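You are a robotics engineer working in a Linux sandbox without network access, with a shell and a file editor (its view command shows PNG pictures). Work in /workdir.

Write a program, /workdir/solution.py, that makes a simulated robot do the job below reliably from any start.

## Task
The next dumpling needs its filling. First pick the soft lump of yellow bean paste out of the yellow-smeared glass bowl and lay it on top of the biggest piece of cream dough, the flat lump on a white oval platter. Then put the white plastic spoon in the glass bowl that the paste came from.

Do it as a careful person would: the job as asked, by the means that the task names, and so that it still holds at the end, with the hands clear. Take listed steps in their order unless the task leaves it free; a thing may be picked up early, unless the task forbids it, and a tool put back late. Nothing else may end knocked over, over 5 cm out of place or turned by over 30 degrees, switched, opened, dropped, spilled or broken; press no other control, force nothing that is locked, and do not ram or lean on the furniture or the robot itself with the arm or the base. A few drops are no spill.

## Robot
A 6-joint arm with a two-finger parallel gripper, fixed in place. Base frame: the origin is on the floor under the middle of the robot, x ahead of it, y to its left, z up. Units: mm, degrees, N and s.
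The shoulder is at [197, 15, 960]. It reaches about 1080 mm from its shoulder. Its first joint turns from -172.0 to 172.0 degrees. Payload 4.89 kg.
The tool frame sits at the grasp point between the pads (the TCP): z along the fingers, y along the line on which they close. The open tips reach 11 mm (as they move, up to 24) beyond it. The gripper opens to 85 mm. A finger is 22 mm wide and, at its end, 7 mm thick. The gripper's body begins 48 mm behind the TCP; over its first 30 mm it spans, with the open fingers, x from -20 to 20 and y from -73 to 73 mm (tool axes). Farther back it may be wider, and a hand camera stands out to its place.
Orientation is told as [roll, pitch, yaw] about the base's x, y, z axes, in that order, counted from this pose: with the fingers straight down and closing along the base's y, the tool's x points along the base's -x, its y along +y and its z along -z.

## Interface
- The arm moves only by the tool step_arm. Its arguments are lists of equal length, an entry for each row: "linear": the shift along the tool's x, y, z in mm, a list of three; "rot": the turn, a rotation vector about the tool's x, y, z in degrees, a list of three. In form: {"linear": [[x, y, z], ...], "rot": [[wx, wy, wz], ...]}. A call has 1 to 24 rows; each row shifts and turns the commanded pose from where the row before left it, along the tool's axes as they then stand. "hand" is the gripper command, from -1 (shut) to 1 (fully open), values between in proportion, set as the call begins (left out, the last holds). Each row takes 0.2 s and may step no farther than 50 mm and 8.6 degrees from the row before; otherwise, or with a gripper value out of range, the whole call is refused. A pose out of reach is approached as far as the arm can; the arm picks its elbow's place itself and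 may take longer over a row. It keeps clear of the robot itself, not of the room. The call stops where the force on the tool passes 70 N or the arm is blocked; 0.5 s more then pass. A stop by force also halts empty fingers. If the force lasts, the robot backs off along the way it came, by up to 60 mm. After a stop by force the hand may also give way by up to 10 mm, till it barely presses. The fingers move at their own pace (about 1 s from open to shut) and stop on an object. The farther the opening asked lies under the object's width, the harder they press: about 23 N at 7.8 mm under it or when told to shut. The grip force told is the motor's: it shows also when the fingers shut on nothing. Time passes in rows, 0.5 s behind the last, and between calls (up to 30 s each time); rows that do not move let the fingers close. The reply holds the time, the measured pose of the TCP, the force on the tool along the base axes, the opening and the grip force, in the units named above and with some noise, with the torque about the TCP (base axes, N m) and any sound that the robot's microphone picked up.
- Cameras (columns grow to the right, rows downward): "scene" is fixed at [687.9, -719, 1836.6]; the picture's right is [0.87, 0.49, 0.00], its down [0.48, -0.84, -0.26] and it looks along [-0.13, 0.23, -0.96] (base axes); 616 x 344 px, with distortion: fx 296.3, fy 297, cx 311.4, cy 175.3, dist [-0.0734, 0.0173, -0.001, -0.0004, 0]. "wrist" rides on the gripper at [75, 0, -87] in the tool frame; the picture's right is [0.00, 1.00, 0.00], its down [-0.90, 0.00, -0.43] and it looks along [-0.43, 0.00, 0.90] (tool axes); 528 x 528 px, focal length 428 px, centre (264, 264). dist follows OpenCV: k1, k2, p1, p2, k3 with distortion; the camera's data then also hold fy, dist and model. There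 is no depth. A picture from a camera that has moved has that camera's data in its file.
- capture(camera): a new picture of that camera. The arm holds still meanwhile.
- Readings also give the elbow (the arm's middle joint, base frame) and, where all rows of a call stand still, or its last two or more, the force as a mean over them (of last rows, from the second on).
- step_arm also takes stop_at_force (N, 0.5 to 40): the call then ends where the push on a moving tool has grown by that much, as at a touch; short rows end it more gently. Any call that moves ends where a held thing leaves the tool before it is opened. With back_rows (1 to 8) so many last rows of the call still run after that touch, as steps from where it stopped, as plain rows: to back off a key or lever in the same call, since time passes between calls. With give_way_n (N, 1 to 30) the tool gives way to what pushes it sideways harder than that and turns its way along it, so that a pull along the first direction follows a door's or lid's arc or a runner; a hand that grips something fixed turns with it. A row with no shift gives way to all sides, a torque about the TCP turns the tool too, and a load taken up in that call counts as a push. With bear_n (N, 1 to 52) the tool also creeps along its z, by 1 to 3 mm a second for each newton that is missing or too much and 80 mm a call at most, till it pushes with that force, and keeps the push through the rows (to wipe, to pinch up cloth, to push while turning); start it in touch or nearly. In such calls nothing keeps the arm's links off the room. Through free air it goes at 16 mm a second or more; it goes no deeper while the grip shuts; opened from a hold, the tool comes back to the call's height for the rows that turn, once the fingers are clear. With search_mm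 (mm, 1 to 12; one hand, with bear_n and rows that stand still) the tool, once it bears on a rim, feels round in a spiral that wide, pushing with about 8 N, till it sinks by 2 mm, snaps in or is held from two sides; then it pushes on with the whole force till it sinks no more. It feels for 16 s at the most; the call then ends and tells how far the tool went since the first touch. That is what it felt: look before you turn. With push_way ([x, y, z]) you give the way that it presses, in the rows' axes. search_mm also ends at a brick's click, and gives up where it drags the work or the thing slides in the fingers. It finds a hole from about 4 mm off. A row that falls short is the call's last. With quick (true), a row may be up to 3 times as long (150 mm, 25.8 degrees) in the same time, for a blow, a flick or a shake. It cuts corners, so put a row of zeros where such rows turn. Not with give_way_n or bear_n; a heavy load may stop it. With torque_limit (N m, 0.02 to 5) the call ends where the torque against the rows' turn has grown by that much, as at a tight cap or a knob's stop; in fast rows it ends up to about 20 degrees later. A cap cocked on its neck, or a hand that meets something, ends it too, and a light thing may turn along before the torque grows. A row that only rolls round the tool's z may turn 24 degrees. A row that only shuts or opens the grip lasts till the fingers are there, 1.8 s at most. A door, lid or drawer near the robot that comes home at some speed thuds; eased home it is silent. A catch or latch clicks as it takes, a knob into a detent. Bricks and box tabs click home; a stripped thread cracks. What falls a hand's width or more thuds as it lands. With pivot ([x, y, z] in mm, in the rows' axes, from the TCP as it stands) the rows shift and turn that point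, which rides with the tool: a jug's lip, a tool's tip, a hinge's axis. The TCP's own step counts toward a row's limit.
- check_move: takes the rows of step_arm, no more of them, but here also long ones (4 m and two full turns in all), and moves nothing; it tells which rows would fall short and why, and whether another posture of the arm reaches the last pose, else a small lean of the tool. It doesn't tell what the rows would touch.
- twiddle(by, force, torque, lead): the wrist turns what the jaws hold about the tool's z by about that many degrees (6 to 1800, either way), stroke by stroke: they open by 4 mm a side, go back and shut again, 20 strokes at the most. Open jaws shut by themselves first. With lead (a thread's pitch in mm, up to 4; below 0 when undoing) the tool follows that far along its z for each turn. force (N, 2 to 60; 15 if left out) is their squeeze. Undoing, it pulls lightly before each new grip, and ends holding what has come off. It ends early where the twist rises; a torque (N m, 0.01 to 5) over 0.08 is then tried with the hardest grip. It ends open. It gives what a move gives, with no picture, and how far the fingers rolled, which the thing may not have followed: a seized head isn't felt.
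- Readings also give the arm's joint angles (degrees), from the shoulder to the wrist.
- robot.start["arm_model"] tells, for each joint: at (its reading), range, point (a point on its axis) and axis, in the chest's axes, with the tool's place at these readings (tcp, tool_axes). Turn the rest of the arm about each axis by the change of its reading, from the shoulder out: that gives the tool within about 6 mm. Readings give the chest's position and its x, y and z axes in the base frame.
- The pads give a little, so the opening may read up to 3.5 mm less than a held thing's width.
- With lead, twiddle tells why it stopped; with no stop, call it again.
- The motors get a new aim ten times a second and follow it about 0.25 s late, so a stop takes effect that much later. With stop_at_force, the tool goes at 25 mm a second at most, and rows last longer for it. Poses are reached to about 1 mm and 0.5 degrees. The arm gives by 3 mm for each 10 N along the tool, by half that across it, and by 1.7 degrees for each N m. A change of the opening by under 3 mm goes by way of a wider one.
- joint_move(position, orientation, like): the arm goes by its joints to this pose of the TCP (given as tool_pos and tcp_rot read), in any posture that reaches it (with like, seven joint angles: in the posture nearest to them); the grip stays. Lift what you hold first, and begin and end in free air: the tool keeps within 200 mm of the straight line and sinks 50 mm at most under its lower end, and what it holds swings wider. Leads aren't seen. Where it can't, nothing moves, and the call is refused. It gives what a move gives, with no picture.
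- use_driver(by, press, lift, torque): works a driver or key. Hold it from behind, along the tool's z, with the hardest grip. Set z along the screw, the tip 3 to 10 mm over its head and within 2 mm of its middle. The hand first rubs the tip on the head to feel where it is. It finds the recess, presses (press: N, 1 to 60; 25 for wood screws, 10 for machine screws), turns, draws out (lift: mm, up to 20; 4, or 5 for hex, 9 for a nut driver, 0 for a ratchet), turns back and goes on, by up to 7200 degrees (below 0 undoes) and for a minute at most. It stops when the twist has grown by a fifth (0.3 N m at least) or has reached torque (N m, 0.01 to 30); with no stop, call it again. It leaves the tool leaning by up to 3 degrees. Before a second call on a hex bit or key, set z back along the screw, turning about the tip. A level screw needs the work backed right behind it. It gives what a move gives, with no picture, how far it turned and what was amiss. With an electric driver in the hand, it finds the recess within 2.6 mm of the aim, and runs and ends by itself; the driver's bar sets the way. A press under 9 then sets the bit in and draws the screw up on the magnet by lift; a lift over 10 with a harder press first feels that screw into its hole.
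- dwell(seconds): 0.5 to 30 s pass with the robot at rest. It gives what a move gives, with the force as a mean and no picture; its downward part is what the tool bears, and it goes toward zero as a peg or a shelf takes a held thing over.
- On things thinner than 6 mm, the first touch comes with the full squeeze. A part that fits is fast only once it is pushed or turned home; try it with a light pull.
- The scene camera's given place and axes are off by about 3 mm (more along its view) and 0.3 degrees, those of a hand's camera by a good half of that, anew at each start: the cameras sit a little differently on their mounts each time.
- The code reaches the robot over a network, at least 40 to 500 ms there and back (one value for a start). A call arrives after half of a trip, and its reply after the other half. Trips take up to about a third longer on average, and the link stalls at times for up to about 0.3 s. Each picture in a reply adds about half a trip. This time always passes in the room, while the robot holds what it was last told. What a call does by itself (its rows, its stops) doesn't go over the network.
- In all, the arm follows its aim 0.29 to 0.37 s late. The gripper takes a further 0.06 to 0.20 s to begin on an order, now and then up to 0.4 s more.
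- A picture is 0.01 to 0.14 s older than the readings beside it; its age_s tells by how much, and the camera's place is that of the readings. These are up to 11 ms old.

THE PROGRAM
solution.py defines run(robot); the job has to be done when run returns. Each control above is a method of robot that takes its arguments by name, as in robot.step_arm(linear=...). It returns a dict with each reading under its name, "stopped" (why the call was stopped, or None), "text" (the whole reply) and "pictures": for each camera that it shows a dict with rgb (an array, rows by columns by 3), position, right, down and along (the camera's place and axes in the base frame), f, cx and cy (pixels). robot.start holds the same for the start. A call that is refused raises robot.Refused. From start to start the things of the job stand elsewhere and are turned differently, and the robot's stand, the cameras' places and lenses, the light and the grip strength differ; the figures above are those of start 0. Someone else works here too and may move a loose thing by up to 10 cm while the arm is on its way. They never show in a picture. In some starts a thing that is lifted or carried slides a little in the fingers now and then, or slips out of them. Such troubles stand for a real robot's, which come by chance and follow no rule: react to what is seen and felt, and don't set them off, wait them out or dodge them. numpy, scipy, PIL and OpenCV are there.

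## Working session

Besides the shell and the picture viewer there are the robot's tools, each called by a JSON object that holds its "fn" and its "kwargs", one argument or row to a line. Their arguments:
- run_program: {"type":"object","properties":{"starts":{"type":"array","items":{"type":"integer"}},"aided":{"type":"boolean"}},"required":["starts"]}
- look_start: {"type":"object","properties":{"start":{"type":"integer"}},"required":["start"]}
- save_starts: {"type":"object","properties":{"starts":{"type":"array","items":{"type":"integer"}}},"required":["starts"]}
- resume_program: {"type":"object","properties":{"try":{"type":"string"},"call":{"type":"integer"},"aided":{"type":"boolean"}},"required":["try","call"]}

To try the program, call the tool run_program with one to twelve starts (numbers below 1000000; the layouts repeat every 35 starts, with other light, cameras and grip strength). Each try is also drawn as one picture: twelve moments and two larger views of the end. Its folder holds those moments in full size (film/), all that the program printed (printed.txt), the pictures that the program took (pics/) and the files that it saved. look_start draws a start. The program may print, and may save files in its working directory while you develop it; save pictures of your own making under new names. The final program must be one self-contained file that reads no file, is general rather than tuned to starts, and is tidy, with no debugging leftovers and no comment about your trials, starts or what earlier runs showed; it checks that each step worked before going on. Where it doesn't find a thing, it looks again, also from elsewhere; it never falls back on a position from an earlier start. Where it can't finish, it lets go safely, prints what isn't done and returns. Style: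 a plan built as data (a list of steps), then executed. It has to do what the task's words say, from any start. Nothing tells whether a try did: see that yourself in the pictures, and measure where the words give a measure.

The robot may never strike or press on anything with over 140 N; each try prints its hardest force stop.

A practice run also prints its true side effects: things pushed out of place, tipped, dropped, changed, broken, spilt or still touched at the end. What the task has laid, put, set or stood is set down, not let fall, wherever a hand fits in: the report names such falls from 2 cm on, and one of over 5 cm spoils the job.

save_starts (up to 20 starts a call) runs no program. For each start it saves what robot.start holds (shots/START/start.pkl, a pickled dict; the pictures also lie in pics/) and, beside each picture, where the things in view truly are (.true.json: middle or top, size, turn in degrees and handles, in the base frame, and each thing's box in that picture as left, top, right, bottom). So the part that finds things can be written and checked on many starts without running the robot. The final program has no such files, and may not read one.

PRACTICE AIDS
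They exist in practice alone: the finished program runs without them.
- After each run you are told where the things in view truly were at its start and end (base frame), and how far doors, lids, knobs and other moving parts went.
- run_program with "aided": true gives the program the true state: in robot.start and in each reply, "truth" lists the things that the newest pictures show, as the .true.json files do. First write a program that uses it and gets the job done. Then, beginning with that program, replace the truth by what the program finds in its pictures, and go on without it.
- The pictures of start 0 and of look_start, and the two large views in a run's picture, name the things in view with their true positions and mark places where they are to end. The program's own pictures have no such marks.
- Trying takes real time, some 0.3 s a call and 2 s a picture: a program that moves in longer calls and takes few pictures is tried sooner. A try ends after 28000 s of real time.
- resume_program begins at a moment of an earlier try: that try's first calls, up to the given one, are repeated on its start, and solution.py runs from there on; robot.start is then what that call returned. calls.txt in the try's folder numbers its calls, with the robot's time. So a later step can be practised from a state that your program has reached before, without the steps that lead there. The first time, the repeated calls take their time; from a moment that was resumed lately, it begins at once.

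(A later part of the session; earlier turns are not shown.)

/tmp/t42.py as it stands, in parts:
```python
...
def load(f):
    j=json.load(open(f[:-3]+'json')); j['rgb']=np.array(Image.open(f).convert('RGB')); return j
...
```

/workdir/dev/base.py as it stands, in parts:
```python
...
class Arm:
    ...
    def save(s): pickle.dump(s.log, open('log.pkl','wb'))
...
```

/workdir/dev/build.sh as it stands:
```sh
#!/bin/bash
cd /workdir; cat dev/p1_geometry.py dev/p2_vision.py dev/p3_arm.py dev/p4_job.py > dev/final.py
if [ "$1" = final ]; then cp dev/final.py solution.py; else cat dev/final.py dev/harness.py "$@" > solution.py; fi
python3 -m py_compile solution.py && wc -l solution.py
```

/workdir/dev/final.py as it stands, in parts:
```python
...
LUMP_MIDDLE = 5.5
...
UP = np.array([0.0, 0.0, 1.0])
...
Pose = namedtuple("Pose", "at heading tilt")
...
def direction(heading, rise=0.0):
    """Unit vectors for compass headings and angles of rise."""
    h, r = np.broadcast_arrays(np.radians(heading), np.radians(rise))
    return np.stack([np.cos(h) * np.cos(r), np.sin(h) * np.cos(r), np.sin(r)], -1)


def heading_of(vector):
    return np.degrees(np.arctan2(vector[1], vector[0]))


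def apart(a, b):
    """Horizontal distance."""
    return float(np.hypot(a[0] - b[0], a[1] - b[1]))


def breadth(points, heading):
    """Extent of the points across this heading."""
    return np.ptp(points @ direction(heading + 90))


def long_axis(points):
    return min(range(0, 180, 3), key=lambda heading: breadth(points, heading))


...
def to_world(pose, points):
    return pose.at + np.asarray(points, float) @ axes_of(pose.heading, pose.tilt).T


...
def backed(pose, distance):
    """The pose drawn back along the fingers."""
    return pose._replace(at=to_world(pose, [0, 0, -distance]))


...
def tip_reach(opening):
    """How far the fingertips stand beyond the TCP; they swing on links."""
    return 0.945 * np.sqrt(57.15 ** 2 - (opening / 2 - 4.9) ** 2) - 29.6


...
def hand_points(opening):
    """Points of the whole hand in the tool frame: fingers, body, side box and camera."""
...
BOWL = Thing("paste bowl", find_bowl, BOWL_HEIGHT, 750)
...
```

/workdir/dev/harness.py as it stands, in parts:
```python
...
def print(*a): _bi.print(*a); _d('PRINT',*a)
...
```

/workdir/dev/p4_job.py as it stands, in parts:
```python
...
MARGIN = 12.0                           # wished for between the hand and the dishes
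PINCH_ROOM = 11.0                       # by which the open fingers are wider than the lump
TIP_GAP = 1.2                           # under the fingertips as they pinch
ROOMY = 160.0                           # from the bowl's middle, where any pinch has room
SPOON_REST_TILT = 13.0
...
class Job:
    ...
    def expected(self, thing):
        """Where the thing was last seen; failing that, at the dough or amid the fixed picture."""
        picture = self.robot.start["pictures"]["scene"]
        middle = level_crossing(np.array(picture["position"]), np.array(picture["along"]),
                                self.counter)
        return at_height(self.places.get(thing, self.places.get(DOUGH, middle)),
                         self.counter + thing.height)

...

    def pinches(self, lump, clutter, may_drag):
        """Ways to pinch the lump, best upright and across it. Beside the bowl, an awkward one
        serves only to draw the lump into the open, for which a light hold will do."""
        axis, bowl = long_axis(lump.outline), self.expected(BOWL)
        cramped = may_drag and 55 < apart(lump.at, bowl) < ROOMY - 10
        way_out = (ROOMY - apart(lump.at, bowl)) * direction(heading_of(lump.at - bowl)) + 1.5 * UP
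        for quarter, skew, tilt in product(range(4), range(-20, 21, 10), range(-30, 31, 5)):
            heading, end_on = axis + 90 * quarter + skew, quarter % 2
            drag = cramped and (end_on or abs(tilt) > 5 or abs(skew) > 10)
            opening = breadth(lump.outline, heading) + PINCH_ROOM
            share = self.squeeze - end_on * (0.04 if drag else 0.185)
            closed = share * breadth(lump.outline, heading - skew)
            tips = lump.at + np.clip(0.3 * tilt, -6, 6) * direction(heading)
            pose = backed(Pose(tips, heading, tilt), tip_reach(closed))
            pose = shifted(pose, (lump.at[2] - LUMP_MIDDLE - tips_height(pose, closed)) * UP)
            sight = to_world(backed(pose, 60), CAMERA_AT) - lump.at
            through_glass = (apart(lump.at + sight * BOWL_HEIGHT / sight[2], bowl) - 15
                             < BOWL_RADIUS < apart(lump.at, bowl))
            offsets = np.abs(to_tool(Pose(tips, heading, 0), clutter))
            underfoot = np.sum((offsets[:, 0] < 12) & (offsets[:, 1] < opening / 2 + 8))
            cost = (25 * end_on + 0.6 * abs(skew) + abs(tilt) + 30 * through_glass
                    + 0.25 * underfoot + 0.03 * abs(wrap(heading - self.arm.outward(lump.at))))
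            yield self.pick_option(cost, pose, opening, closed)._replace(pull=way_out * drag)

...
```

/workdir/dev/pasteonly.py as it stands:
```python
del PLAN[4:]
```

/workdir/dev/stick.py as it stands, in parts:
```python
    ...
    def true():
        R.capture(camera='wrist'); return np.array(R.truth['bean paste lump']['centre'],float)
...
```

```bash
cd /workdir; cat /tmp/crop.py; cat dev/p2_vision.py
```

```text
import pickle,sys,numpy as np,cv2
from PIL import Image
out=[]
for a in sys.argv[1:]:
    run,idx=a.split(':')
    L=pickle.load(open(f'/workdir/runs/{run}/log.pkl','rb'))
    for i in idx.split(','):
        im=L[int(i)]['pic']['rgb'][190:430,144:384].copy()
        im=cv2.resize(im,(360,360),interpolation=cv2.INTER_CUBIC)
        cv2.putText(im,f"{run}:{i} w{L[int(i)]['width']}",(4,14),0,0.45,(255,0,0),1)
        out.append(im)
while len(out)%4: out.append(np.zeros_like(out[0]))
Image.fromarray(np.vstack([np.hstack(out[i:i+4]) for i in range(0,len(out),4)])).save('/tmp/a.png')
# ---------------------------------------------------------------- seeing

def blur(image, sigma):
    return cv2.GaussianBlur(image, (0, 0), sigma) if sigma > 0.3 else image


def disc(radius):
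    size = 2 * max(1, round(radius)) + 1
    return cv2.getStructuringElement(cv2.MORPH_ELLIPSE, (size, size))


def opened(mask, radius):
    return cv2.morphologyEx(mask.astype(np.uint8), cv2.MORPH_OPEN, disc(radius))


def closed(mask, radius):
    return cv2.morphologyEx(mask.astype(np.uint8), cv2.MORPH_CLOSE, disc(radius))


def grown(mask, radius):
    return cv2.dilate(mask.astype(np.uint8), disc(radius)) > 0


def outlines(mask):
    return cv2.findContours(mask.astype(np.uint8), cv2.RETR_EXTERNAL, cv2.CHAIN_APPROX_NONE)[0]


def filled(shape, contour):
    return cv2.drawContours(np.zeros(shape, np.uint8), [contour], 0, 1, -1) > 0


def stone_colour(rgb):
    """Mean colour of the speckled counter, against which all colours are judged."""
    rgb = rgb.astype(np.float32) + 4
    grey, smooth = np.log(rgb[..., 1]), blur(rgb, 3)
    speckle = cv2.medianBlur(np.abs(blur(grey, 0.7) - blur(grey, 3)), 5)
    speckle = cv2.erode(blur(speckle, 2), disc(4))
    plain = (smooth.min(2) > 0.65 * smooth.max(2)) & (smooth[..., 1] > 0.6 * np.median(rgb))
    stone = smooth[plain & (speckle >= np.percentile(speckle[plain], 75))]
    return np.median(stone / stone[:, 1:2], 0)


def channels(rgb):
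    """Log brightness, and red and blue relative to green."""
    logs = np.log(np.maximum(rgb, 1))
    return logs[..., 1], logs[..., 0] - logs[..., 1], logs[..., 2] - logs[..., 1]


class View:
    """One picture with its camera, balanced so that the counter is grey."""

    def __init__(self, picture, stone, correction=0.0):
        self.picture = picture
        self.eye = np.array(picture["position"], float) + correction
        self.axes = np.array([picture[k] for k in ("right", "down", "along")], float).T
        raw = picture["rgb"]
        rgb = (raw.astype(np.float32) + 4) / stone.astype(np.float32)
        burnt_yellow = (raw[..., 0] > 245) & (raw[..., 2] < 180)
        rgb[..., 0] = np.maximum(rgb[..., 0], 1.1 * rgb[..., 1] * burnt_yellow)
        self.rgb = rgb
        self.clear = np.ones(raw.shape[:2], np.float32)

    def project(self, points):
        local = (np.asarray(points, float) - self.eye) @ self.axes
        depth = np.maximum(local[..., 2], 1.0)
        x, y = (np.clip(local[..., k] / depth, -1.6, 1.6) for k in (0, 1))
        k1, k2, p1, p2, k3 = self.picture.get("dist", np.zeros(5))
        r2 = x * x + y * y
        gain = 1 + r2 * (k1 + r2 * (k2 + r2 * k3))
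        x, y = (x * gain + 2 * p1 * x * y + p2 * (r2 + 2 * x * x),
                y * gain + 2 * p2 * x * y + p1 * (r2 + 2 * y * y))
        f = self.picture["f"]
        return np.stack([f * x + self.picture["cx"] - 0.5,
                         self.picture.get("fy", f) * y + self.picture["cy"] - 0.5],
                        -1).astype(np.float32)

    def hide(self, points, margin=3):
        """Leave out the part of the picture that these points cover."""
        hull = cv2.convexHull(np.round(self.project(points)).astype(np.int32))
        self.clear[grown(filled(self.clear.shape, hull), margin)] = 0

    def pixel_size(self, point):
        return np.linalg.norm(point - self.eye) / self.picture["f"]

    def sample(self, points, image):
        """Values of the image at a table of points, and which of them are in sight."""
        where = self.project(points)
        return (cv2.remap(image, where, None, cv2.INTER_LINEAR, borderMode=cv2.BORDER_REPLICATE),
                cv2.remap(self.clear, where, None, cv2.INTER_LINEAR) > 0.99)


class Chart:
    """A square of a level plane, as the view shows it, seen from straight above."""

    def __init__(self, view, centre, half, cell):
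        self.cell = cell
        self.corner = np.array(centre, float) - [half, half, 0]
        count = int(2 * half / cell) + 1
        points = self.place(np.stack(np.meshgrid(np.arange(count), np.arange(count)), -1))
        image = blur(view.rgb, 0.4 * cell / view.pixel_size(np.array(centre, float)))
        self.rgb, self.seen = view.sample(points, image)

    def place(self, cells):
        cells = np.asarray(cells, float)
        return self.corner + np.insert(cells * self.cell, 2, 0, axis=-1)

    def colours(self, smoothing=0.0):
        return channels(blur(self.rgb, smoothing / self.cell))


def cell_for(view, point, finest):
    return float(np.clip(0.5 * view.pixel_size(point), finest, 2.0))


def paste_coloured(red, blue):
    """Deep yellow, or browned by a pinch."""
    return ((blue < -0.42) | ((red > 0.18) & (blue < -0.1))) & (red < 0.6)


def shows_paste(view, point):
    _, red, blue = Chart(view, point, 4, 0.5).colours(0.7)
    return np.mean(paste_coloured(red, blue)) > 0.5


def find_lump(view, near, radius):
    """The compact lump of paste; the smear in the bowl is paler and ragged."""
    chart = Chart(view, near, radius + 25, cell_for(view, near, 0.5))
    _, red, blue = chart.colours(0.7)
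    coloured = chart.seen & paste_coloured(red, blue)
    least_richness = 0.81 - 0.055 * chart.cell      # from afar the colour is washed out
    best, best_rank = None, 0.0
    for least_red in (-0.03, 0.035, 0.07):
        yellow = closed(coloured & (red > least_red), 2 / chart.cell)
        for contour in outlines(opened(yellow, 2.5 / chart.cell)):
            area = (cv2.contourArea(contour) + len(contour) / 2) * chart.cell ** 2
            if not 160 < area < 1100:
                continue
            short, long = sorted(np.add(cv2.minAreaRect(contour)[1], 1) * chart.cell)
            inside = filled(yellow.shape, contour)
            depth, warmth = -np.percentile(blue[inside], 25), np.median(red[inside])
            at = chart.place(np.argwhere(inside).mean(0)[::-1])
            if (long > 55 or area < 0.6 * short * long or depth < 0.48
                    or depth + 3 * warmth < least_richness or apart(at, near) > radius):
                continue
            around = grown(inside, 10 / chart.cell) & ~inside
            alone = 1 - np.mean(blue[around] < -0.35)
            rank = (min(depth, 0.75) + 4 * min(warmth, 0.11) + 0.5 * alone
                    + 0.3 * min(area / 500, 1) - 0.2 * apart(at, near) / radius)
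            if rank > best_rank + 0.03:
                best, best_rank = Patch(at, chart.place(contour[:, 0])), rank
    return best


def find_clutter(view, near):
    """Square millimetres round the lump that are taken up by something other than the ground."""
    chart = Chart(view, near, 50, 1.0)
    _, red, blue = chart.colours(1.5)
    warmth = red - blue
    other = (np.abs(warmth - np.median(warmth)) > 0.12) | (np.abs(red - np.median(red)) > 0.2)
    other &= chart.seen & ~grown(blue < -0.3, 4)
    return chart.place(np.argwhere(opened(other, 2))[:, ::-1])


def find_rims(view, near, radius):
    """Middles of the bowls' rims, each with the share of yellow inside; near is at rim height."""
    chart = Chart(view, near, radius + BOWL_RADIUS + 10, cell_for(view, near, 1.5))
    light = chart.colours(1.3)[0]
    _, red, blue = chart.colours(2.0)
    seen = ~grown(~chart.seen, 3)
    slope = np.stack(np.gradient(light, chart.cell)[::-1])
    slope *= seen / (np.hypot(*slope) + 0.015)
    span = int(BOWL_RADIUS / chart.cell) + 3
    offsets = np.stack(np.meshgrid(*[np.arange(-span, span + 1) * chart.cell] * 2))
    distance = np.maximum(np.hypot(*offsets), 1e-6)
    ring = np.clip(1 - np.abs(distance - BOWL_RADIUS - 0.7) / (1.5 * chart.cell), 0, 1)
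    ring, inside = ring / ring.sum(), (distance < BOWL_RADIUS) / np.sum(distance < BOWL_RADIUS)

    def gather(image, kernel):
        return cv2.filter2D(image.astype(np.float32), -1, kernel, borderType=cv2.BORDER_CONSTANT)

    votes = -sum(gather(s, ring * o / distance) for s, o in zip(slope, offsets))
    score = votes / np.sqrt(np.maximum(gather(seen, ring), 0.45))
    yellow = gather(seen * (blue < -0.2) * (red > -0.05) * (red < 0.12), inside)
    convincing = 0.2 if radius < 200 else 0.39      # a wide search meets more chance rings
    rims = []
    while score.max() > convincing:
        cell = cv2.minMaxLoc(score)[3]
        rims.append((chart.place(cell), yellow[cell[::-1]]))
        cv2.circle(score, cell, int(1.7 * BOWL_RADIUS / chart.cell), 0, -1)
    return [rim for rim in rims if apart(rim[0], near) <= radius]


def find_bowl(view, near, radius):
    """The glass bowl that is smeared with more yellow than the lump alone would show."""
    at, yellow = max(find_rims(view, near, radius), key=lambda rim: rim[1], default=(None, 0))
    return Patch(at) if yellow > 0.034 else None


def white_patches(chart):
    """Convex outlines of the large bluish-white surfaces, each with its own mask."""
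    light, red, blue = chart.colours(1.5)
    white = chart.seen & (red - blue < -0.17) & (red - blue > -0.42) & (red > -0.17)
    if not white.any():
        return []
    white &= light > np.percentile(light[white], 70) - 0.45
    white = closed(opened(white, 3 / chart.cell), 3 / chart.cell)
    return [(cv2.convexHull(c), filled(white.shape, c) & (white > 0)) for c in outlines(white)
            if cv2.contourArea(c) * chart.cell ** 2 > 4000]


def dough_within(chart, hull, white):
    """Inner radius and core of the widest cream patch on this platter, paste included."""
    light, red, blue = (c - np.median(c[white]) for c in chart.colours(0.8))
    inside = ~grown(~filled(white.shape, hull), 4 / chart.cell)
    paste = grown((red - blue > 0.6) & (red > 0.08), 4.5 / chart.cell)
    cream = ((red - blue > 0.075) & (red > 0.02) & (light > -0.55)) | paste
    cream &= inside & chart.seen
    for gap in cv2.findContours(cream.astype(np.uint8), cv2.RETR_LIST, cv2.CHAIN_APPROX_NONE)[0]:
        if cv2.contourArea(gap) * chart.cell ** 2 < 120:
            cream |= filled(cream.shape, gap)
    depth = cv2.distanceTransform(cream.astype(np.uint8), cv2.DIST_L2, 5) * chart.cell
    if not 16 < depth.max() < 33:
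        return None
    labels = cv2.connectedComponents((depth > 0.75 * depth.max()).astype(np.uint8))[1]
    core = chart.place(np.argwhere(labels == labels.flat[np.argmax(depth)])[:, ::-1])
    return depth.max(), Patch(core.mean(0), core)


def find_dough(view, near, radius):
    """Middle of the biggest piece of dough on a white platter."""
    chart = Chart(view, near, radius + 110, cell_for(view, near, 0.8))
    found = [dough_within(chart, *patch) for patch in white_patches(chart)]
    found = [f for f in found if f and apart(f[1].at, near) <= radius]
    return max(found, key=lambda f: f[0])[1] if found else None


def find_platter_rim(view, near):
    """Points round the rim of the platter at this place; none unless all of it is in sight."""
    chart = Chart(view, near, 330, 2.0)
    for hull, _ in white_patches(chart):
        whole = 0.75 < cv2.contourArea(hull) * chart.cell ** 2 / PLATTER_AREA < 1.25
        if whole and cv2.pointPolygonTest(hull, [330 / chart.cell] * 2, False) > 0:
            return chart.place(outlines(filled(chart.seen.shape, hull))[0][:, 0])
    return np.empty((0, 3))


def spoon_edge(inner, outer):
    """How much a step of colour looks like the spoon's edge: it is whiter than the counter
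    and the glass, and warmer than the platter."""
    (light_a, red_a, blue_a), (light_b, red_b, blue_b) = inner, outer
    whiter = (light_a + blue_a - light_b - blue_b) / 0.16
    warmer = (red_a - blue_a - red_b + blue_b) / 0.08
    tint = np.exp(-((red_a - blue_a + 0.145) / 0.11) ** 4)
    return np.tanh(np.maximum(whiter, np.minimum(warmer, 4 + 2 * whiter))) * tint


def fit_spoon(views, start, spread):
    """Fit the spoon's outline to the views; spread is that of x, y, z, heading and tilt."""
    points, normals = spoon_outline(80)
    random = np.random.default_rng(0)
    first, spread = np.array([*start.at, start.heading, start.tilt]), np.array(spread, float)
    mean, scatter = first, np.diag(spread ** 2)
    for width in (3.0, 2.0, 1.2):
        gaps = [max(width, view.pixel_size(start.at)) for view in views]
        images = [blur(v.rgb, 0.45 * g / v.pixel_size(start.at)) for v, g in zip(views, gaps)]
        for _ in range(6):
            tries = random.multivariate_normal(mean, scatter, 300)
            poses = Spoon(tries[:, :3], tries[:, 3], tries[:, 4])
            scores = []
            for view, image, gap in zip(views, images, gaps):
                inner, seen_in = view.sample(spoon_points(poses, points - gap * normals), image)
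                outer, seen_out = view.sample(spoon_points(poses, points + gap * normals), image)
                seen = seen_in & seen_out
                edge = spoon_edge(channels(inner), channels(outer))
                scores.append((edge * seen).sum(1) / np.maximum(seen.sum(1), 0.6 * len(points)))
            rank = np.mean(scores, 0) - 0.002 * (((tries - first) / spread) ** 2).sum(1)
            best = np.argsort(-rank)[:30]
            mean = tries[best].mean(0)
            scatter = 1.3 * np.cov(tries[best].T) + np.diag((0.02 * spread) ** 2)
    return Spoon(mean[:3], wrap(mean[3]), mean[4]), float(np.min(scores, 0)[best[0]])


def find_spoon(view, near, radius):
    """Slide the spoon's outline over the view in all directions and refine the best match."""
    pad = 60
    chart = Chart(view, near, radius + 75, 1.6)
    colours = np.stack(chart.colours(1.3))
    edges = []
    for heading in range(0, 360, 15):
        step = np.round(direction(heading)[:2] * 2.2).astype(int)
        inner, outer = (np.roll(colours, tuple(s * step), (2, 1)) for s in (1, -1))
        edge = np.where(chart.seen, spoon_edge(inner, outer), 0.3).astype(np.float32)
        edges.append(np.pad(edge, pad))
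    points, normals = spoon_outline(40)
    size, matches = len(chart.seen), []
    for heading, tilt in product(range(0, 360, 4), (0.0, 14.0)):
        outline = spoon_points(Spoon(near, heading, tilt), points) - view.eye
        cells = (view.eye + outline * (near[2] - view.eye[2]) / outline[:, 2:] - near) / chart.cell
        cells = np.clip(np.round(cells).astype(int), -pad, pad) + pad
        ways = np.round((heading_of(normals.T) + heading) / 15).astype(int) % len(edges)
        total = sum(edges[w][y:y + size, x:x + size] for (x, y, _), w in zip(cells, ways))
        _, peak, _, cell = cv2.minMaxLoc(total)
        matches.append((peak, Spoon(chart.place(cell), heading, tilt)))
    rough = max(matches, key=lambda match: match[0])[1]
    spoon, score = fit_spoon([view], rough, (4, 4, 8, 3, 6))
    return spoon if score > 0.55 and apart(spoon.at, near) <= radius else None


def counter_height(views, near):
    """The level at which the counter's speckles coincide in two views."""
    def likeness(z, cell):
        charts = [Chart(view, at_height(near, z), 110, cell) for view in views]
        both = charts[0].seen & charts[1].seen
        a, b = ((c.colours()[0] - c.colours(4 * cell)[0]).clip(-0.2, 0.2)[both] for c in charts)
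        return float(a @ b / (np.linalg.norm(a) * np.linalg.norm(b) + 1e-9))

    rough = max(near[2] + np.arange(-80.0, 81, 8), key=lambda z: likeness(z, 2.5))
    fine = max(rough + np.arange(-6, 6.1, 0.5), key=lambda z: likeness(z, 1.0))
    if likeness(fine, 1.0) < 0.25:
        raise Setback("the counter's height cannot be made out")
    return fine


Thing = namedtuple("Thing", "name find height range")      # range: how far off it is sought
PASTE = Thing("bean paste", find_lump, LUMP_MIDDLE, 750)
DOUGH = Thing("big piece of dough", find_dough, DOUGH_MIDDLE, 750)
BOWL = Thing("paste bowl", find_bowl, BOWL_HEIGHT, 750)
SPOON = Thing("spoon", find_spoon, 20.0, 260)
```

```bash
cd /workdir; python3 - <<'E'
import pickle,numpy as np
from PIL import Image
L=pickle.load(open('runs/063_start20/log.pkl','rb'))
ims=[L[i]['pic']['rgb'] for i in (2,5,7,9)]
Image.fromarray(np.vstack([np.hstack(ims[:2]),np.hstack(ims[2:])]).astype('uint8')).save('/tmp/a.png')
E
```

```text
(no output)
```

View /tmp/a.png

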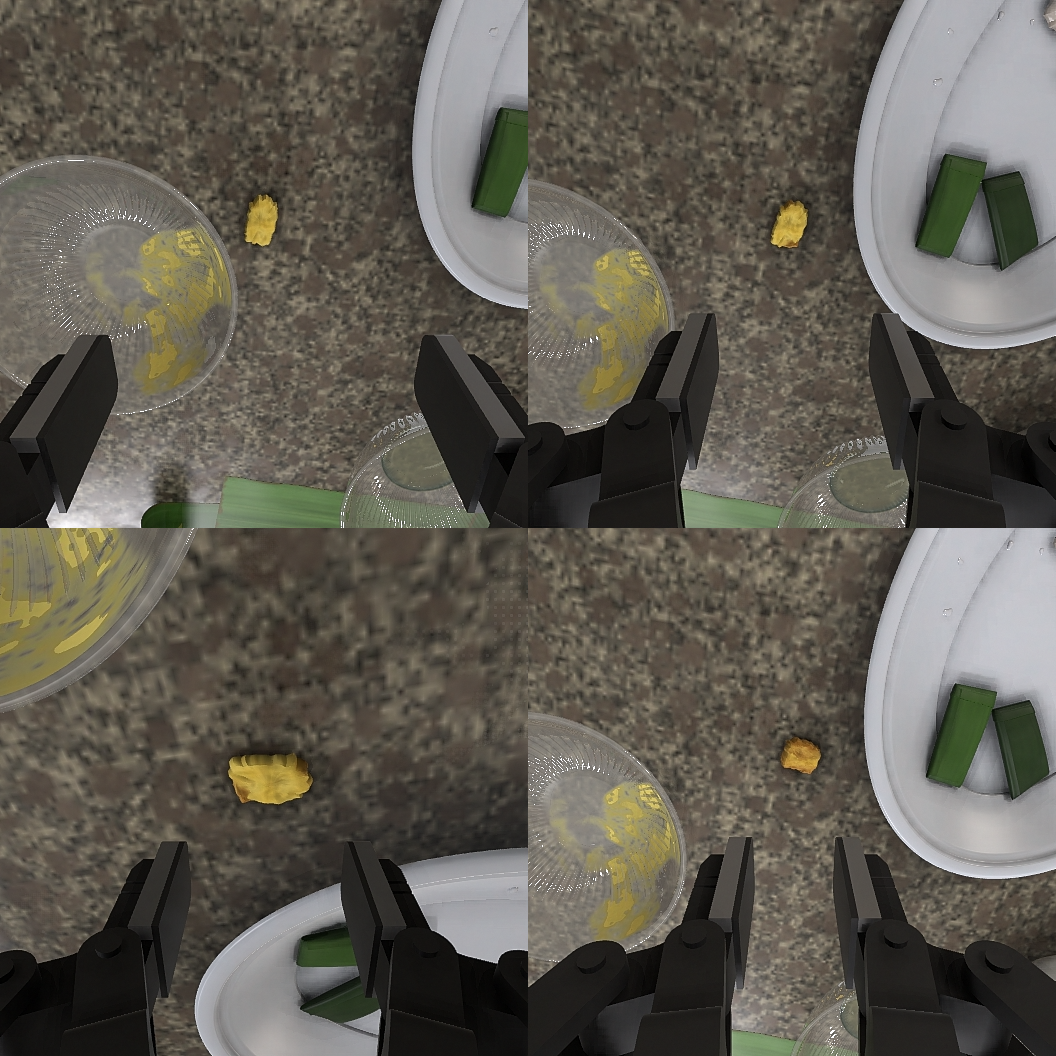

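```bash
cd /workdir; python3 - <<'E'
p='dev/p4_job.py'; s=open(p).read()
old=s[s.index("    def pinches(self, lump, clutter, may_drag):"):s.index("        for quarter, skew, tilt in product(range(4)")]
new='''    def way_out(self, lump):
        """A short shift away from the bowl, after which an upright pinch across has room."""
        axis, dishes = long_axis(lump.outline), self.dishes()
        opening = breadth(lump.outline, axis) + PINCH_ROOM
        upright = backed(Pose(lump.at, axis, 0), tip_reach(opening) - LUMP_MIDDLE)
        hand = to_world(upright, hand_points(opening))

        def merit(shift):
            room = dishes.query(hand + shift, distance_upper_bound=2 * MARGIN)[0].min()
            return min(room, 2 * MARGIN) - 0.1 * np.linalg.norm(shift)

        ways = heading_of(lump.at - self.expected(BOWL)) + np.arange(-60, 61, 15)
        return max((length * way for length in range(20, 81, 5) for way in direction(ways)),
                   key=merit)

    def pinches(self, lump, clutter, may_drag):
        """Ways to pinch the lump, best upright and across it. Beside the bowl, an awkward one
        serves only to draw the lump into the open, for which a light hold will do."""
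        axis, bowl = long_axis(lump.outline), self.expected(BOWL)
        cramped = may_drag and 55 < apart(lump.at, bowl) < ROOMY
        way_out = self.way_out(lump) + 1.5 * UP
'''
s=s.replace(old,new).replace("ROOMY = 160.0 ","ROOMY = 150.0 ")
open(p,'w').write(s)
E
dev/build.sh dev/pasteonly.py; grep -n "ROOMY" dev/p4_job.py; python3 - <<'E'
import glob,json,numpy as np
# lump-bowl distance per layout
for d in sorted(glob.glob('/workdir/shots/*'),key=lambda x:int(x.split('/')[-1])):
    n=int(d.split('/')[-1])
    if n>=35: continue
    f=glob.glob(d+'/pics/*scene.true.json')
    T=json.load(open(f[0])); T=T if isinstance(T,list) else T.get('things',T)
    g={t['name']:t for t in T}
    try: print(n,round(float(np.linalg.norm(np.subtract(g['bean paste lump']['centre'],g['glass paste bowl']['centre'])[:2]))),end='; ')
    except Exception as e: print(n,'?',end='; ')
E
```

```text
1216 solution.py
9:ROOMY = 150.0                           # from the bowl's middle, where any pinch has room
264:        cramped = may_drag and 55 < apart(lump.at, bowl) < ROOMY
0 199; 1 148; 2 209; 3 205; 4 200; 5 128; 6 183; 7 127; 8 119; 9 210; 10 108; 11 199; 12 107; 13 211; 14 114; 15 130; 16 202; 17 167; 18 167; 19 122; 20 103; 21 227; 22 204; 23 164; 24 121; 25 136; 26 179; 27 192; 28 167; 29 193; 30 172; 31 162; 32 175; 33 204; 34 177; 
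```

{"fn": "run_program", "kwargs": {
  "starts": [20,14,7,8,24,25,1,55,47,45],
  "aided": true
}}

```text
start 20: the program ran to its end; ended at 104 s after 47 calls; force stops 0; side effects: none; picture: runs/064_start20/film.png
truly, at the start (base frame, mm): bean paste lump middle [706.0, -525.0, 805.0]; dough lump middle [712.0, -242.0, 810.0]; plastic spoon middle [824.0, -263.0, 823.0], turned -174.0 degrees; glass paste bowl middle [670.0, -621.0, 832.0], turned -136.0 degrees; dough piece middle [741.0, -245.0, 811.0]; dough piece middle [749.0, -263.0, 811.0]; oval platter middle [758.0, -288.0, 818.0], turned -151.0 degrees
truly, at the end (base frame, mm): bean paste lump middle [712.0, -244.0, 821.0]; dough lump middle [712.0, -242.0, 810.0]; plastic spoon middle [824.0, -263.0, 823.0], turned -174.0 degrees; glass paste bowl middle [670.0, -621.0, 832.0], turned -136.0 degrees; dough piece middle [741.0, -245.0, 811.0]; dough piece middle [749.0, -263.0, 811.0]; oval platter middle [758.0, -288.0, 818.0], turned -151.0 degrees; untied leaf parcel middle [806.0, -345.0, 810.0]; untied leaf parcel middle [775.0, -375.0, 811.0]; rice bowl middle [1013.0, -417.0, 826.0], turned -135.0 degrees; glass oil bowl middle [956.0, -544.0, 832.0], turned -135.0 degrees
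truly, parts that move: top island drawer unit drawer slides from 0 (shut) to 475 (open) mm: 0 at the start, 0 to 0 on the way, 0 at the end
Done: the paste lies on the dough and the spoon in the paste bowl.

start 14: the program ran to its end; ended at 95 s after 47 calls; force stops 0; side effects: none; picture: runs/064_start14/film.png
truly, at the start (base frame, mm): bean paste lump middle [741.0, -489.0, 805.0]; dough lump middle [748.0, -207.0, 810.0]; plastic spoon middle [859.0, -227.0, 823.0], turned -174.0 degrees; glass paste bowl middle [638.0, -539.0, 832.0], turned -151.0 degrees; leaf shred middle [583.0, -388.0, 801.0]; leaf shred middle [588.0, -397.0, 801.0]
truly, at the end (base frame, mm): bean paste lump middle [745.0, -210.0, 821.0]; dough lump middle [748.0, -207.0, 810.0]; plastic spoon middle [859.0, -227.0, 823.0], turned -174.0 degrees; glass paste bowl middle [638.0, -539.0, 832.0], turned -151.0 degrees; dough piece middle [776.0, -209.0, 811.0]; dough piece middle [784.0, -228.0, 811.0]; oval platter middle [793.0, -252.0, 818.0], turned -150.0 degrees; untied leaf parcel middle [842.0, -309.0, 810.0]; untied leaf parcel middle [810.0, -339.0, 811.0]; rice bowl middle [1049.0, -381.0, 826.0], turned -135.0 degrees; tied leaf parcel middle [1089.0, -115.0, 810.0]; tied leaf parcel middle [1099.0, -147.0, 813.0]; leaf tie middle [1119.0, -189.0, 817.0]; glass oil bowl middle [992.0, -508.0, 832.0], turned -135.0 degrees
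truly, parts that move: top island drawer unit drawer slides from 0 (shut) to 475 (open) mm: 0 at the start, 0 to 0 on the way, 0 at the end
Done: the paste lies on the dough and the spoon in the paste bowl.

start 7: the program ran to its end; ended at 95 s after 47 calls; force stops 0; side effects: none; picture: runs/064_start7/film.png
truly, at the start (base frame, mm): bean paste lump middle [671.0, -489.0, 805.0]; dough lump middle [677.0, -207.0, 810.0]; plastic spoon middle [788.0, -227.0, 823.0], turned -174.0 degrees; glass paste bowl middle [598.0, -593.0, 832.0], turned -141.0 degrees
truly, at the end (base frame, mm): bean paste lump middle [675.0, -207.0, 821.0]; dough lump middle [677.0, -207.0, 810.0]; plastic spoon middle [788.0, -227.0, 823.0], turned -174.0 degrees; glass paste bowl middle [511.0, -639.0, 832.0], turned -140.0 degrees; dough piece middle [706.0, -209.0, 811.0]; dough piece middle [713.0, -228.0, 811.0]; oval platter middle [723.0, -252.0, 818.0], turned -150.0 degrees; untied leaf parcel middle [739.0, -339.0, 811.0]; leaf shred middle [518.0, -397.0, 801.0]; rice bowl middle [978.0, -381.0, 826.0], turned -135.0 degrees; tied leaf parcel middle [1018.0, -115.0, 810.0]; top island drawer unit drawer middle [691.0, -460.0, 684.0], slid to 0.0 (shut 0.0, open 475.0); glass oil bowl middle [921.0, -508.0, 832.0], turned -135.0 degrees; tied leaf parcel middle [1056.0, -118.0, 810.0]
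truly, parts that move: top island drawer unit drawer slides from 0 (shut) to 475 (open) mm: 0 at the start, 0 to 0 on the way, 0 at the end; second island drawer unit drawer slides from 0 (shut) to 475 (open) mm: 0 at the start, 0 to 0 on the way, 0 at the end
Done: the paste lies on the dough and the spoon in the paste bowl.

start 8: the program ran to its end; ended at 105 s after 50 calls; force stops 0; side effects: none; picture: runs/064_start8/film.png
truly, at the start (base frame, mm): bean paste lump middle [706.0, -595.0, 805.0]; dough lump middle [712.0, -313.0, 810.0]; plastic spoon middle [824.0, -334.0, 823.0], turned -174.0 degrees; glass paste bowl middle [615.0, -672.0, 832.0], turned 162.0 degrees; leaf shred middle [547.0, -494.0, 801.0]; leaf shred middle [553.0, -503.0, 801.0]
truly, at the end (base frame, mm): bean paste lump middle [713.0, -310.0, 821.0]; dough lump middle [712.0, -313.0, 810.0]; plastic spoon middle [824.0, -334.0, 823.0], turned -174.0 degrees; glass paste bowl middle [615.0, -672.0, 832.0], turned 162.0 degrees; dough piece middle [741.0, -315.0, 811.0]; dough piece middle [749.0, -334.0, 811.0]; oval platter middle [758.0, -358.0, 818.0], turned -150.0 degrees; untied leaf parcel middle [806.0, -416.0, 810.0]; untied leaf parcel middle [775.0, -445.0, 811.0]; leaf shred middle [553.0, -503.0, 801.0]; glass oil bowl middle [956.0, -614.0, 832.0], turned -135.0 degrees
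truly, parts that move: top island drawer unit drawer slides from 0 (shut) to 475 (open) mm: 0 at the start, 0 to 0 on the way, 0 at the end
grip paste: the arm fell short of its aim
grip paste: the arm fell short of its aim
grip paste: the arm fell short of its aim
Done: the paste lies on the dough and the spoon in the paste bowl.

start 24: the program ran to its end; ended at 107 s after 47 calls; force stops 0; side effects: none; picture: runs/064_start24/film.png
truly, at the start (base frame, mm): bean paste lump middle [671.0, -560.0, 805.0]; dough lump middle [677.0, -277.0, 810.0]; plastic spoon middle [788.0, -298.0, 823.0], turned -174.0 degrees; glass paste bowl middle [569.0, -626.0, 832.0], turned 91.0 degrees; dough piece middle [706.0, -280.0, 811.0]; dough piece middle [713.0, -298.0, 811.0]; oval platter middle [723.0, -323.0, 818.0], turned -151.0 degrees
truly, at the end (base frame, mm): bean paste lump middle [678.0, -276.0, 821.0]; dough lump middle [677.0, -277.0, 810.0]; plastic spoon middle [788.0, -298.0, 823.0], turned -174.0 degrees; glass paste bowl middle [569.0, -626.0, 832.0], turned 91.0 degrees; dough piece middle [706.0, -280.0, 811.0]; dough piece middle [713.0, -298.0, 811.0]; oval platter middle [723.0, -323.0, 818.0], turned -151.0 degrees; untied leaf parcel middle [771.0, -380.0, 810.0]; untied leaf parcel middle [739.0, -410.0, 811.0]; leaf shred middle [518.0, -468.0, 801.0]; rice bowl middle [978.0, -452.0, 826.0], turned -135.0 degrees; glass oil bowl middle [921.0, -579.0, 832.0], turned -135.0 degrees
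truly, parts that move: top island drawer unit drawer slides from 0 (shut) to 475 (open) mm: 0 at the start, 0 to 0 on the way, 0 at the end
Done: the paste lies on the dough and the spoon in the paste bowl.

start 25: the program ran to its end; ended at 87 s after 43 calls; force stops 0; side effects: none; picture: runs/064_start25/film.png
truly, at the start (base frame, mm): bean paste lump middle [741.0, -560.0, 805.0]; dough lump middle [748.0, -277.0, 810.0]; plastic spoon middle [859.0, -298.0, 823.0], turned -174.0 degrees; glass paste bowl middle [726.0, -695.0, 832.0], turned 82.0 degrees; dough piece middle [776.0, -280.0, 811.0]; dough piece middle [784.0, -298.0, 811.0]; oval platter middle [793.0, -323.0, 818.0], turned -150.0 degrees
truly, at the end (base frame, mm): bean paste lump middle [745.0, -276.0, 821.0]; dough lump middle [748.0, -277.0, 810.0]; plastic spoon middle [859.0, -298.0, 823.0], turned -174.0 degrees; glass paste bowl middle [726.0, -695.0, 832.0], turned 82.0 degrees; dough piece middle [776.0, -280.0, 811.0]; dough piece middle [784.0, -298.0, 811.0]; oval platter middle [793.0, -323.0, 818.0], turned -150.0 degrees; untied leaf parcel middle [842.0, -380.0, 810.0]; untied leaf parcel middle [810.0, -410.0, 811.0]; leaf shred middle [583.0, -459.0, 801.0]; leaf shred middle [588.0, -468.0, 801.0]; rice bowl middle [1049.0, -452.0, 826.0], turned -135.0 degrees; tied leaf parcel middle [1089.0, -185.0, 810.0]; tied leaf parcel middle [1099.0, -218.0, 813.0]; leaf tie middle [1119.0, -260.0, 817.0]; glass oil bowl middle [992.0, -579.0, 832.0], turned -135.0 degrees
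truly, parts that move: top island drawer unit drawer slides from 0 (shut) to 475 (open) mm: 0 at the start, 0 to 0 on the way, 0 at the end
Done: the paste lies on the dough and the spoon in the paste bowl.

start 1: the program ran to its end; ended at 60 s after 28 calls; force stops 0; side effects: none; picture: runs/064_start1/film.png
truly, at the start (base frame, mm): bean paste lump middle [635.0, -524.0, 805.0]; dough lump middle [642.0, -242.0, 810.0]; plastic spoon middle [753.0, -263.0, 823.0], turned -174.0 degrees; glass paste bowl middle [523.0, -620.0, 832.0], turned -140.0 degrees; dough piece middle [670.0, -245.0, 811.0]; dough piece middle [678.0, -263.0, 811.0]; oval platter middle [687.0, -288.0, 818.0], turned -150.0 degrees; leaf shred middle [476.0, -424.0, 801.0]; leaf shred middle [482.0, -433.0, 801.0]; untied leaf parcel middle [704.0, -375.0, 811.0]; untied leaf parcel middle [736.0, -345.0, 810.0]
truly, at the end (base frame, mm): bean paste lump middle [639.0, -245.0, 821.0]; dough lump middle [642.0, -242.0, 810.0]; plastic spoon middle [753.0, -263.0, 823.0], turned -174.0 degrees; glass paste bowl middle [523.0, -620.0, 832.0], turned -140.0 degrees; dough piece middle [670.0, -245.0, 811.0]; dough piece middle [678.0, -263.0, 811.0]; oval platter middle [687.0, -288.0, 818.0], turned -150.0 degrees; untied leaf parcel middle [736.0, -345.0, 810.0]; untied leaf parcel middle [704.0, -375.0, 811.0]; rice bowl middle [943.0, -417.0, 826.0], turned -135.0 degrees; glass oil bowl middle [886.0, -544.0, 832.0], turned -135.0 degrees
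truly, parts that move: top island drawer unit drawer slides from 0 (shut) to 475 (open) mm: 0 at the start, 0 to 0 on the way, 0 at the end
Done: the paste lies on the dough and the spoon in the paste bowl.

start 55: the program ran to its end; ended at 110 s after 45 calls; force stops 0; side effects: none; picture: runs/064_start55/film.png
truly, at the start (base frame, mm): bean paste lump middle [706.0, -524.0, 805.0]; dough lump middle [712.0, -242.0, 810.0]; plastic spoon middle [824.0, -263.0, 823.0], turned -174.0 degrees; glass paste bowl middle [670.0, -621.0, 832.0], turned -136.0 degrees; leaf shred middle [547.0, -424.0, 801.0]; leaf shred middle [553.0, -433.0, 801.0]
truly, at the end (base frame, mm): bean paste lump middle [709.0, -239.0, 821.0]; dough lump middle [712.0, -242.0, 810.0]; plastic spoon middle [824.0, -263.0, 823.0], turned -174.0 degrees; glass paste bowl middle [670.0, -621.0, 832.0], turned -136.0 degrees; dough piece middle [741.0, -245.0, 811.0]; dough piece middle [749.0, -263.0, 811.0]; oval platter middle [758.0, -288.0, 818.0], turned -150.0 degrees; untied leaf parcel middle [806.0, -345.0, 810.0]; untied leaf parcel middle [775.0, -374.0, 811.0]; rice bowl middle [1013.0, -417.0, 826.0], turned -135.0 degrees; glass oil bowl middle [956.0, -544.0, 832.0], turned -135.0 degrees
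truly, parts that move: top island drawer unit drawer slides from 0 (shut) to 475 (open) mm: 0 at the start, 0 to 0 on the way, 0 at the end
Done: the paste lies on the dough and the spoon in the paste bowl.

start 47: the program ran to its end; ended at 113 s after 49 calls; force stops 0; side effects: none; picture: runs/064_start47/film.png
truly, at the start (base frame, mm): bean paste lump middle [706.0, -595.0, 805.0]; dough lump middle [712.0, -313.0, 810.0]; plastic spoon middle [824.0, -334.0, 823.0], turned -174.0 degrees; glass paste bowl middle [620.0, -657.0, 832.0], turned -3.0 degrees; dough piece middle [741.0, -315.0, 811.0]; dough piece middle [749.0, -334.0, 811.0]; oval platter middle [758.0, -358.0, 818.0], turned -150.0 degrees; untied leaf parcel middle [806.0, -416.0, 810.0]; untied leaf parcel middle [775.0, -445.0, 811.0]
truly, at the end (base frame, mm): bean paste lump middle [704.0, -305.0, 821.0]; dough lump middle [712.0, -313.0, 810.0]; plastic spoon middle [824.0, -334.0, 823.0], turned -174.0 degrees; glass paste bowl middle [620.0, -657.0, 832.0], turned -3.0 degrees; dough piece middle [741.0, -315.0, 811.0]; dough piece middle [749.0, -334.0, 811.0]; oval platter middle [758.0, -358.0, 818.0], turned -150.0 degrees; untied leaf parcel middle [806.0, -416.0, 810.0]; untied leaf parcel middle [775.0, -445.0, 811.0]; rice bowl middle [1013.0, -487.0, 826.0], turned -135.0 degrees; tied leaf parcel middle [1054.0, -221.0, 810.0]; tied leaf parcel middle [1064.0, -253.0, 813.0]; leaf tie middle [1083.0, -296.0, 817.0]; glass oil bowl middle [956.0, -614.0, 832.0], turned -135.0 degrees
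truly, parts that move: top island drawer unit drawer slides from 0 (shut) to 475 (open) mm: 0 at the start, 0 to 0 on the way, 0 at the end
Done: the paste lies on the dough and the spoon in the paste bowl.

start 45: the program ran to its end; ended at 99 s after 47 calls; force stops 0; side effects: none; picture: runs/064_start45/film.png
truly, at the start (base frame, mm): bean paste lump middle [671.0, -489.0, 805.0]; dough lump middle [677.0, -207.0, 810.0]; plastic spoon middle [788.0, -227.0, 823.0], turned -174.0 degrees; glass paste bowl middle [575.0, -539.0, 832.0], turned 18.0 degrees; dough piece middle [706.0, -209.0, 811.0]; dough piece middle [713.0, -228.0, 811.0]; oval platter middle [723.0, -252.0, 818.0], turned -150.0 degrees; untied leaf parcel middle [771.0, -309.0, 810.0]; untied leaf parcel middle [739.0, -339.0, 811.0]
truly, at the end (base frame, mm): bean paste lump middle [675.0, -208.0, 821.0]; dough lump middle [677.0, -207.0, 810.0]; plastic spoon middle [788.0, -227.0, 823.0], turned -174.0 degrees; glass paste bowl middle [575.0, -539.0, 832.0], turned 18.0 degrees; dough piece middle [706.0, -209.0, 811.0]; dough piece middle [713.0, -228.0, 811.0]; oval platter middle [723.0, -252.0, 818.0], turned -150.0 degrees; untied leaf parcel middle [771.0, -309.0, 810.0]; untied leaf parcel middle [739.0, -339.0, 811.0]; rice bowl middle [978.0, -381.0, 826.0], turned -135.0 degrees; tied leaf parcel middle [1029.0, -147.0, 813.0]; glass oil bowl middle [921.0, -508.0, 832.0], turned -135.0 degrees
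truly, parts that move: top island drawer unit drawer slides from 0 (shut) to 475 (open) mm: 0 at the start, 0 to 0 on the way, 0 at the end
Done: the paste lies on the dough and the spoon in the paste bowl.
```

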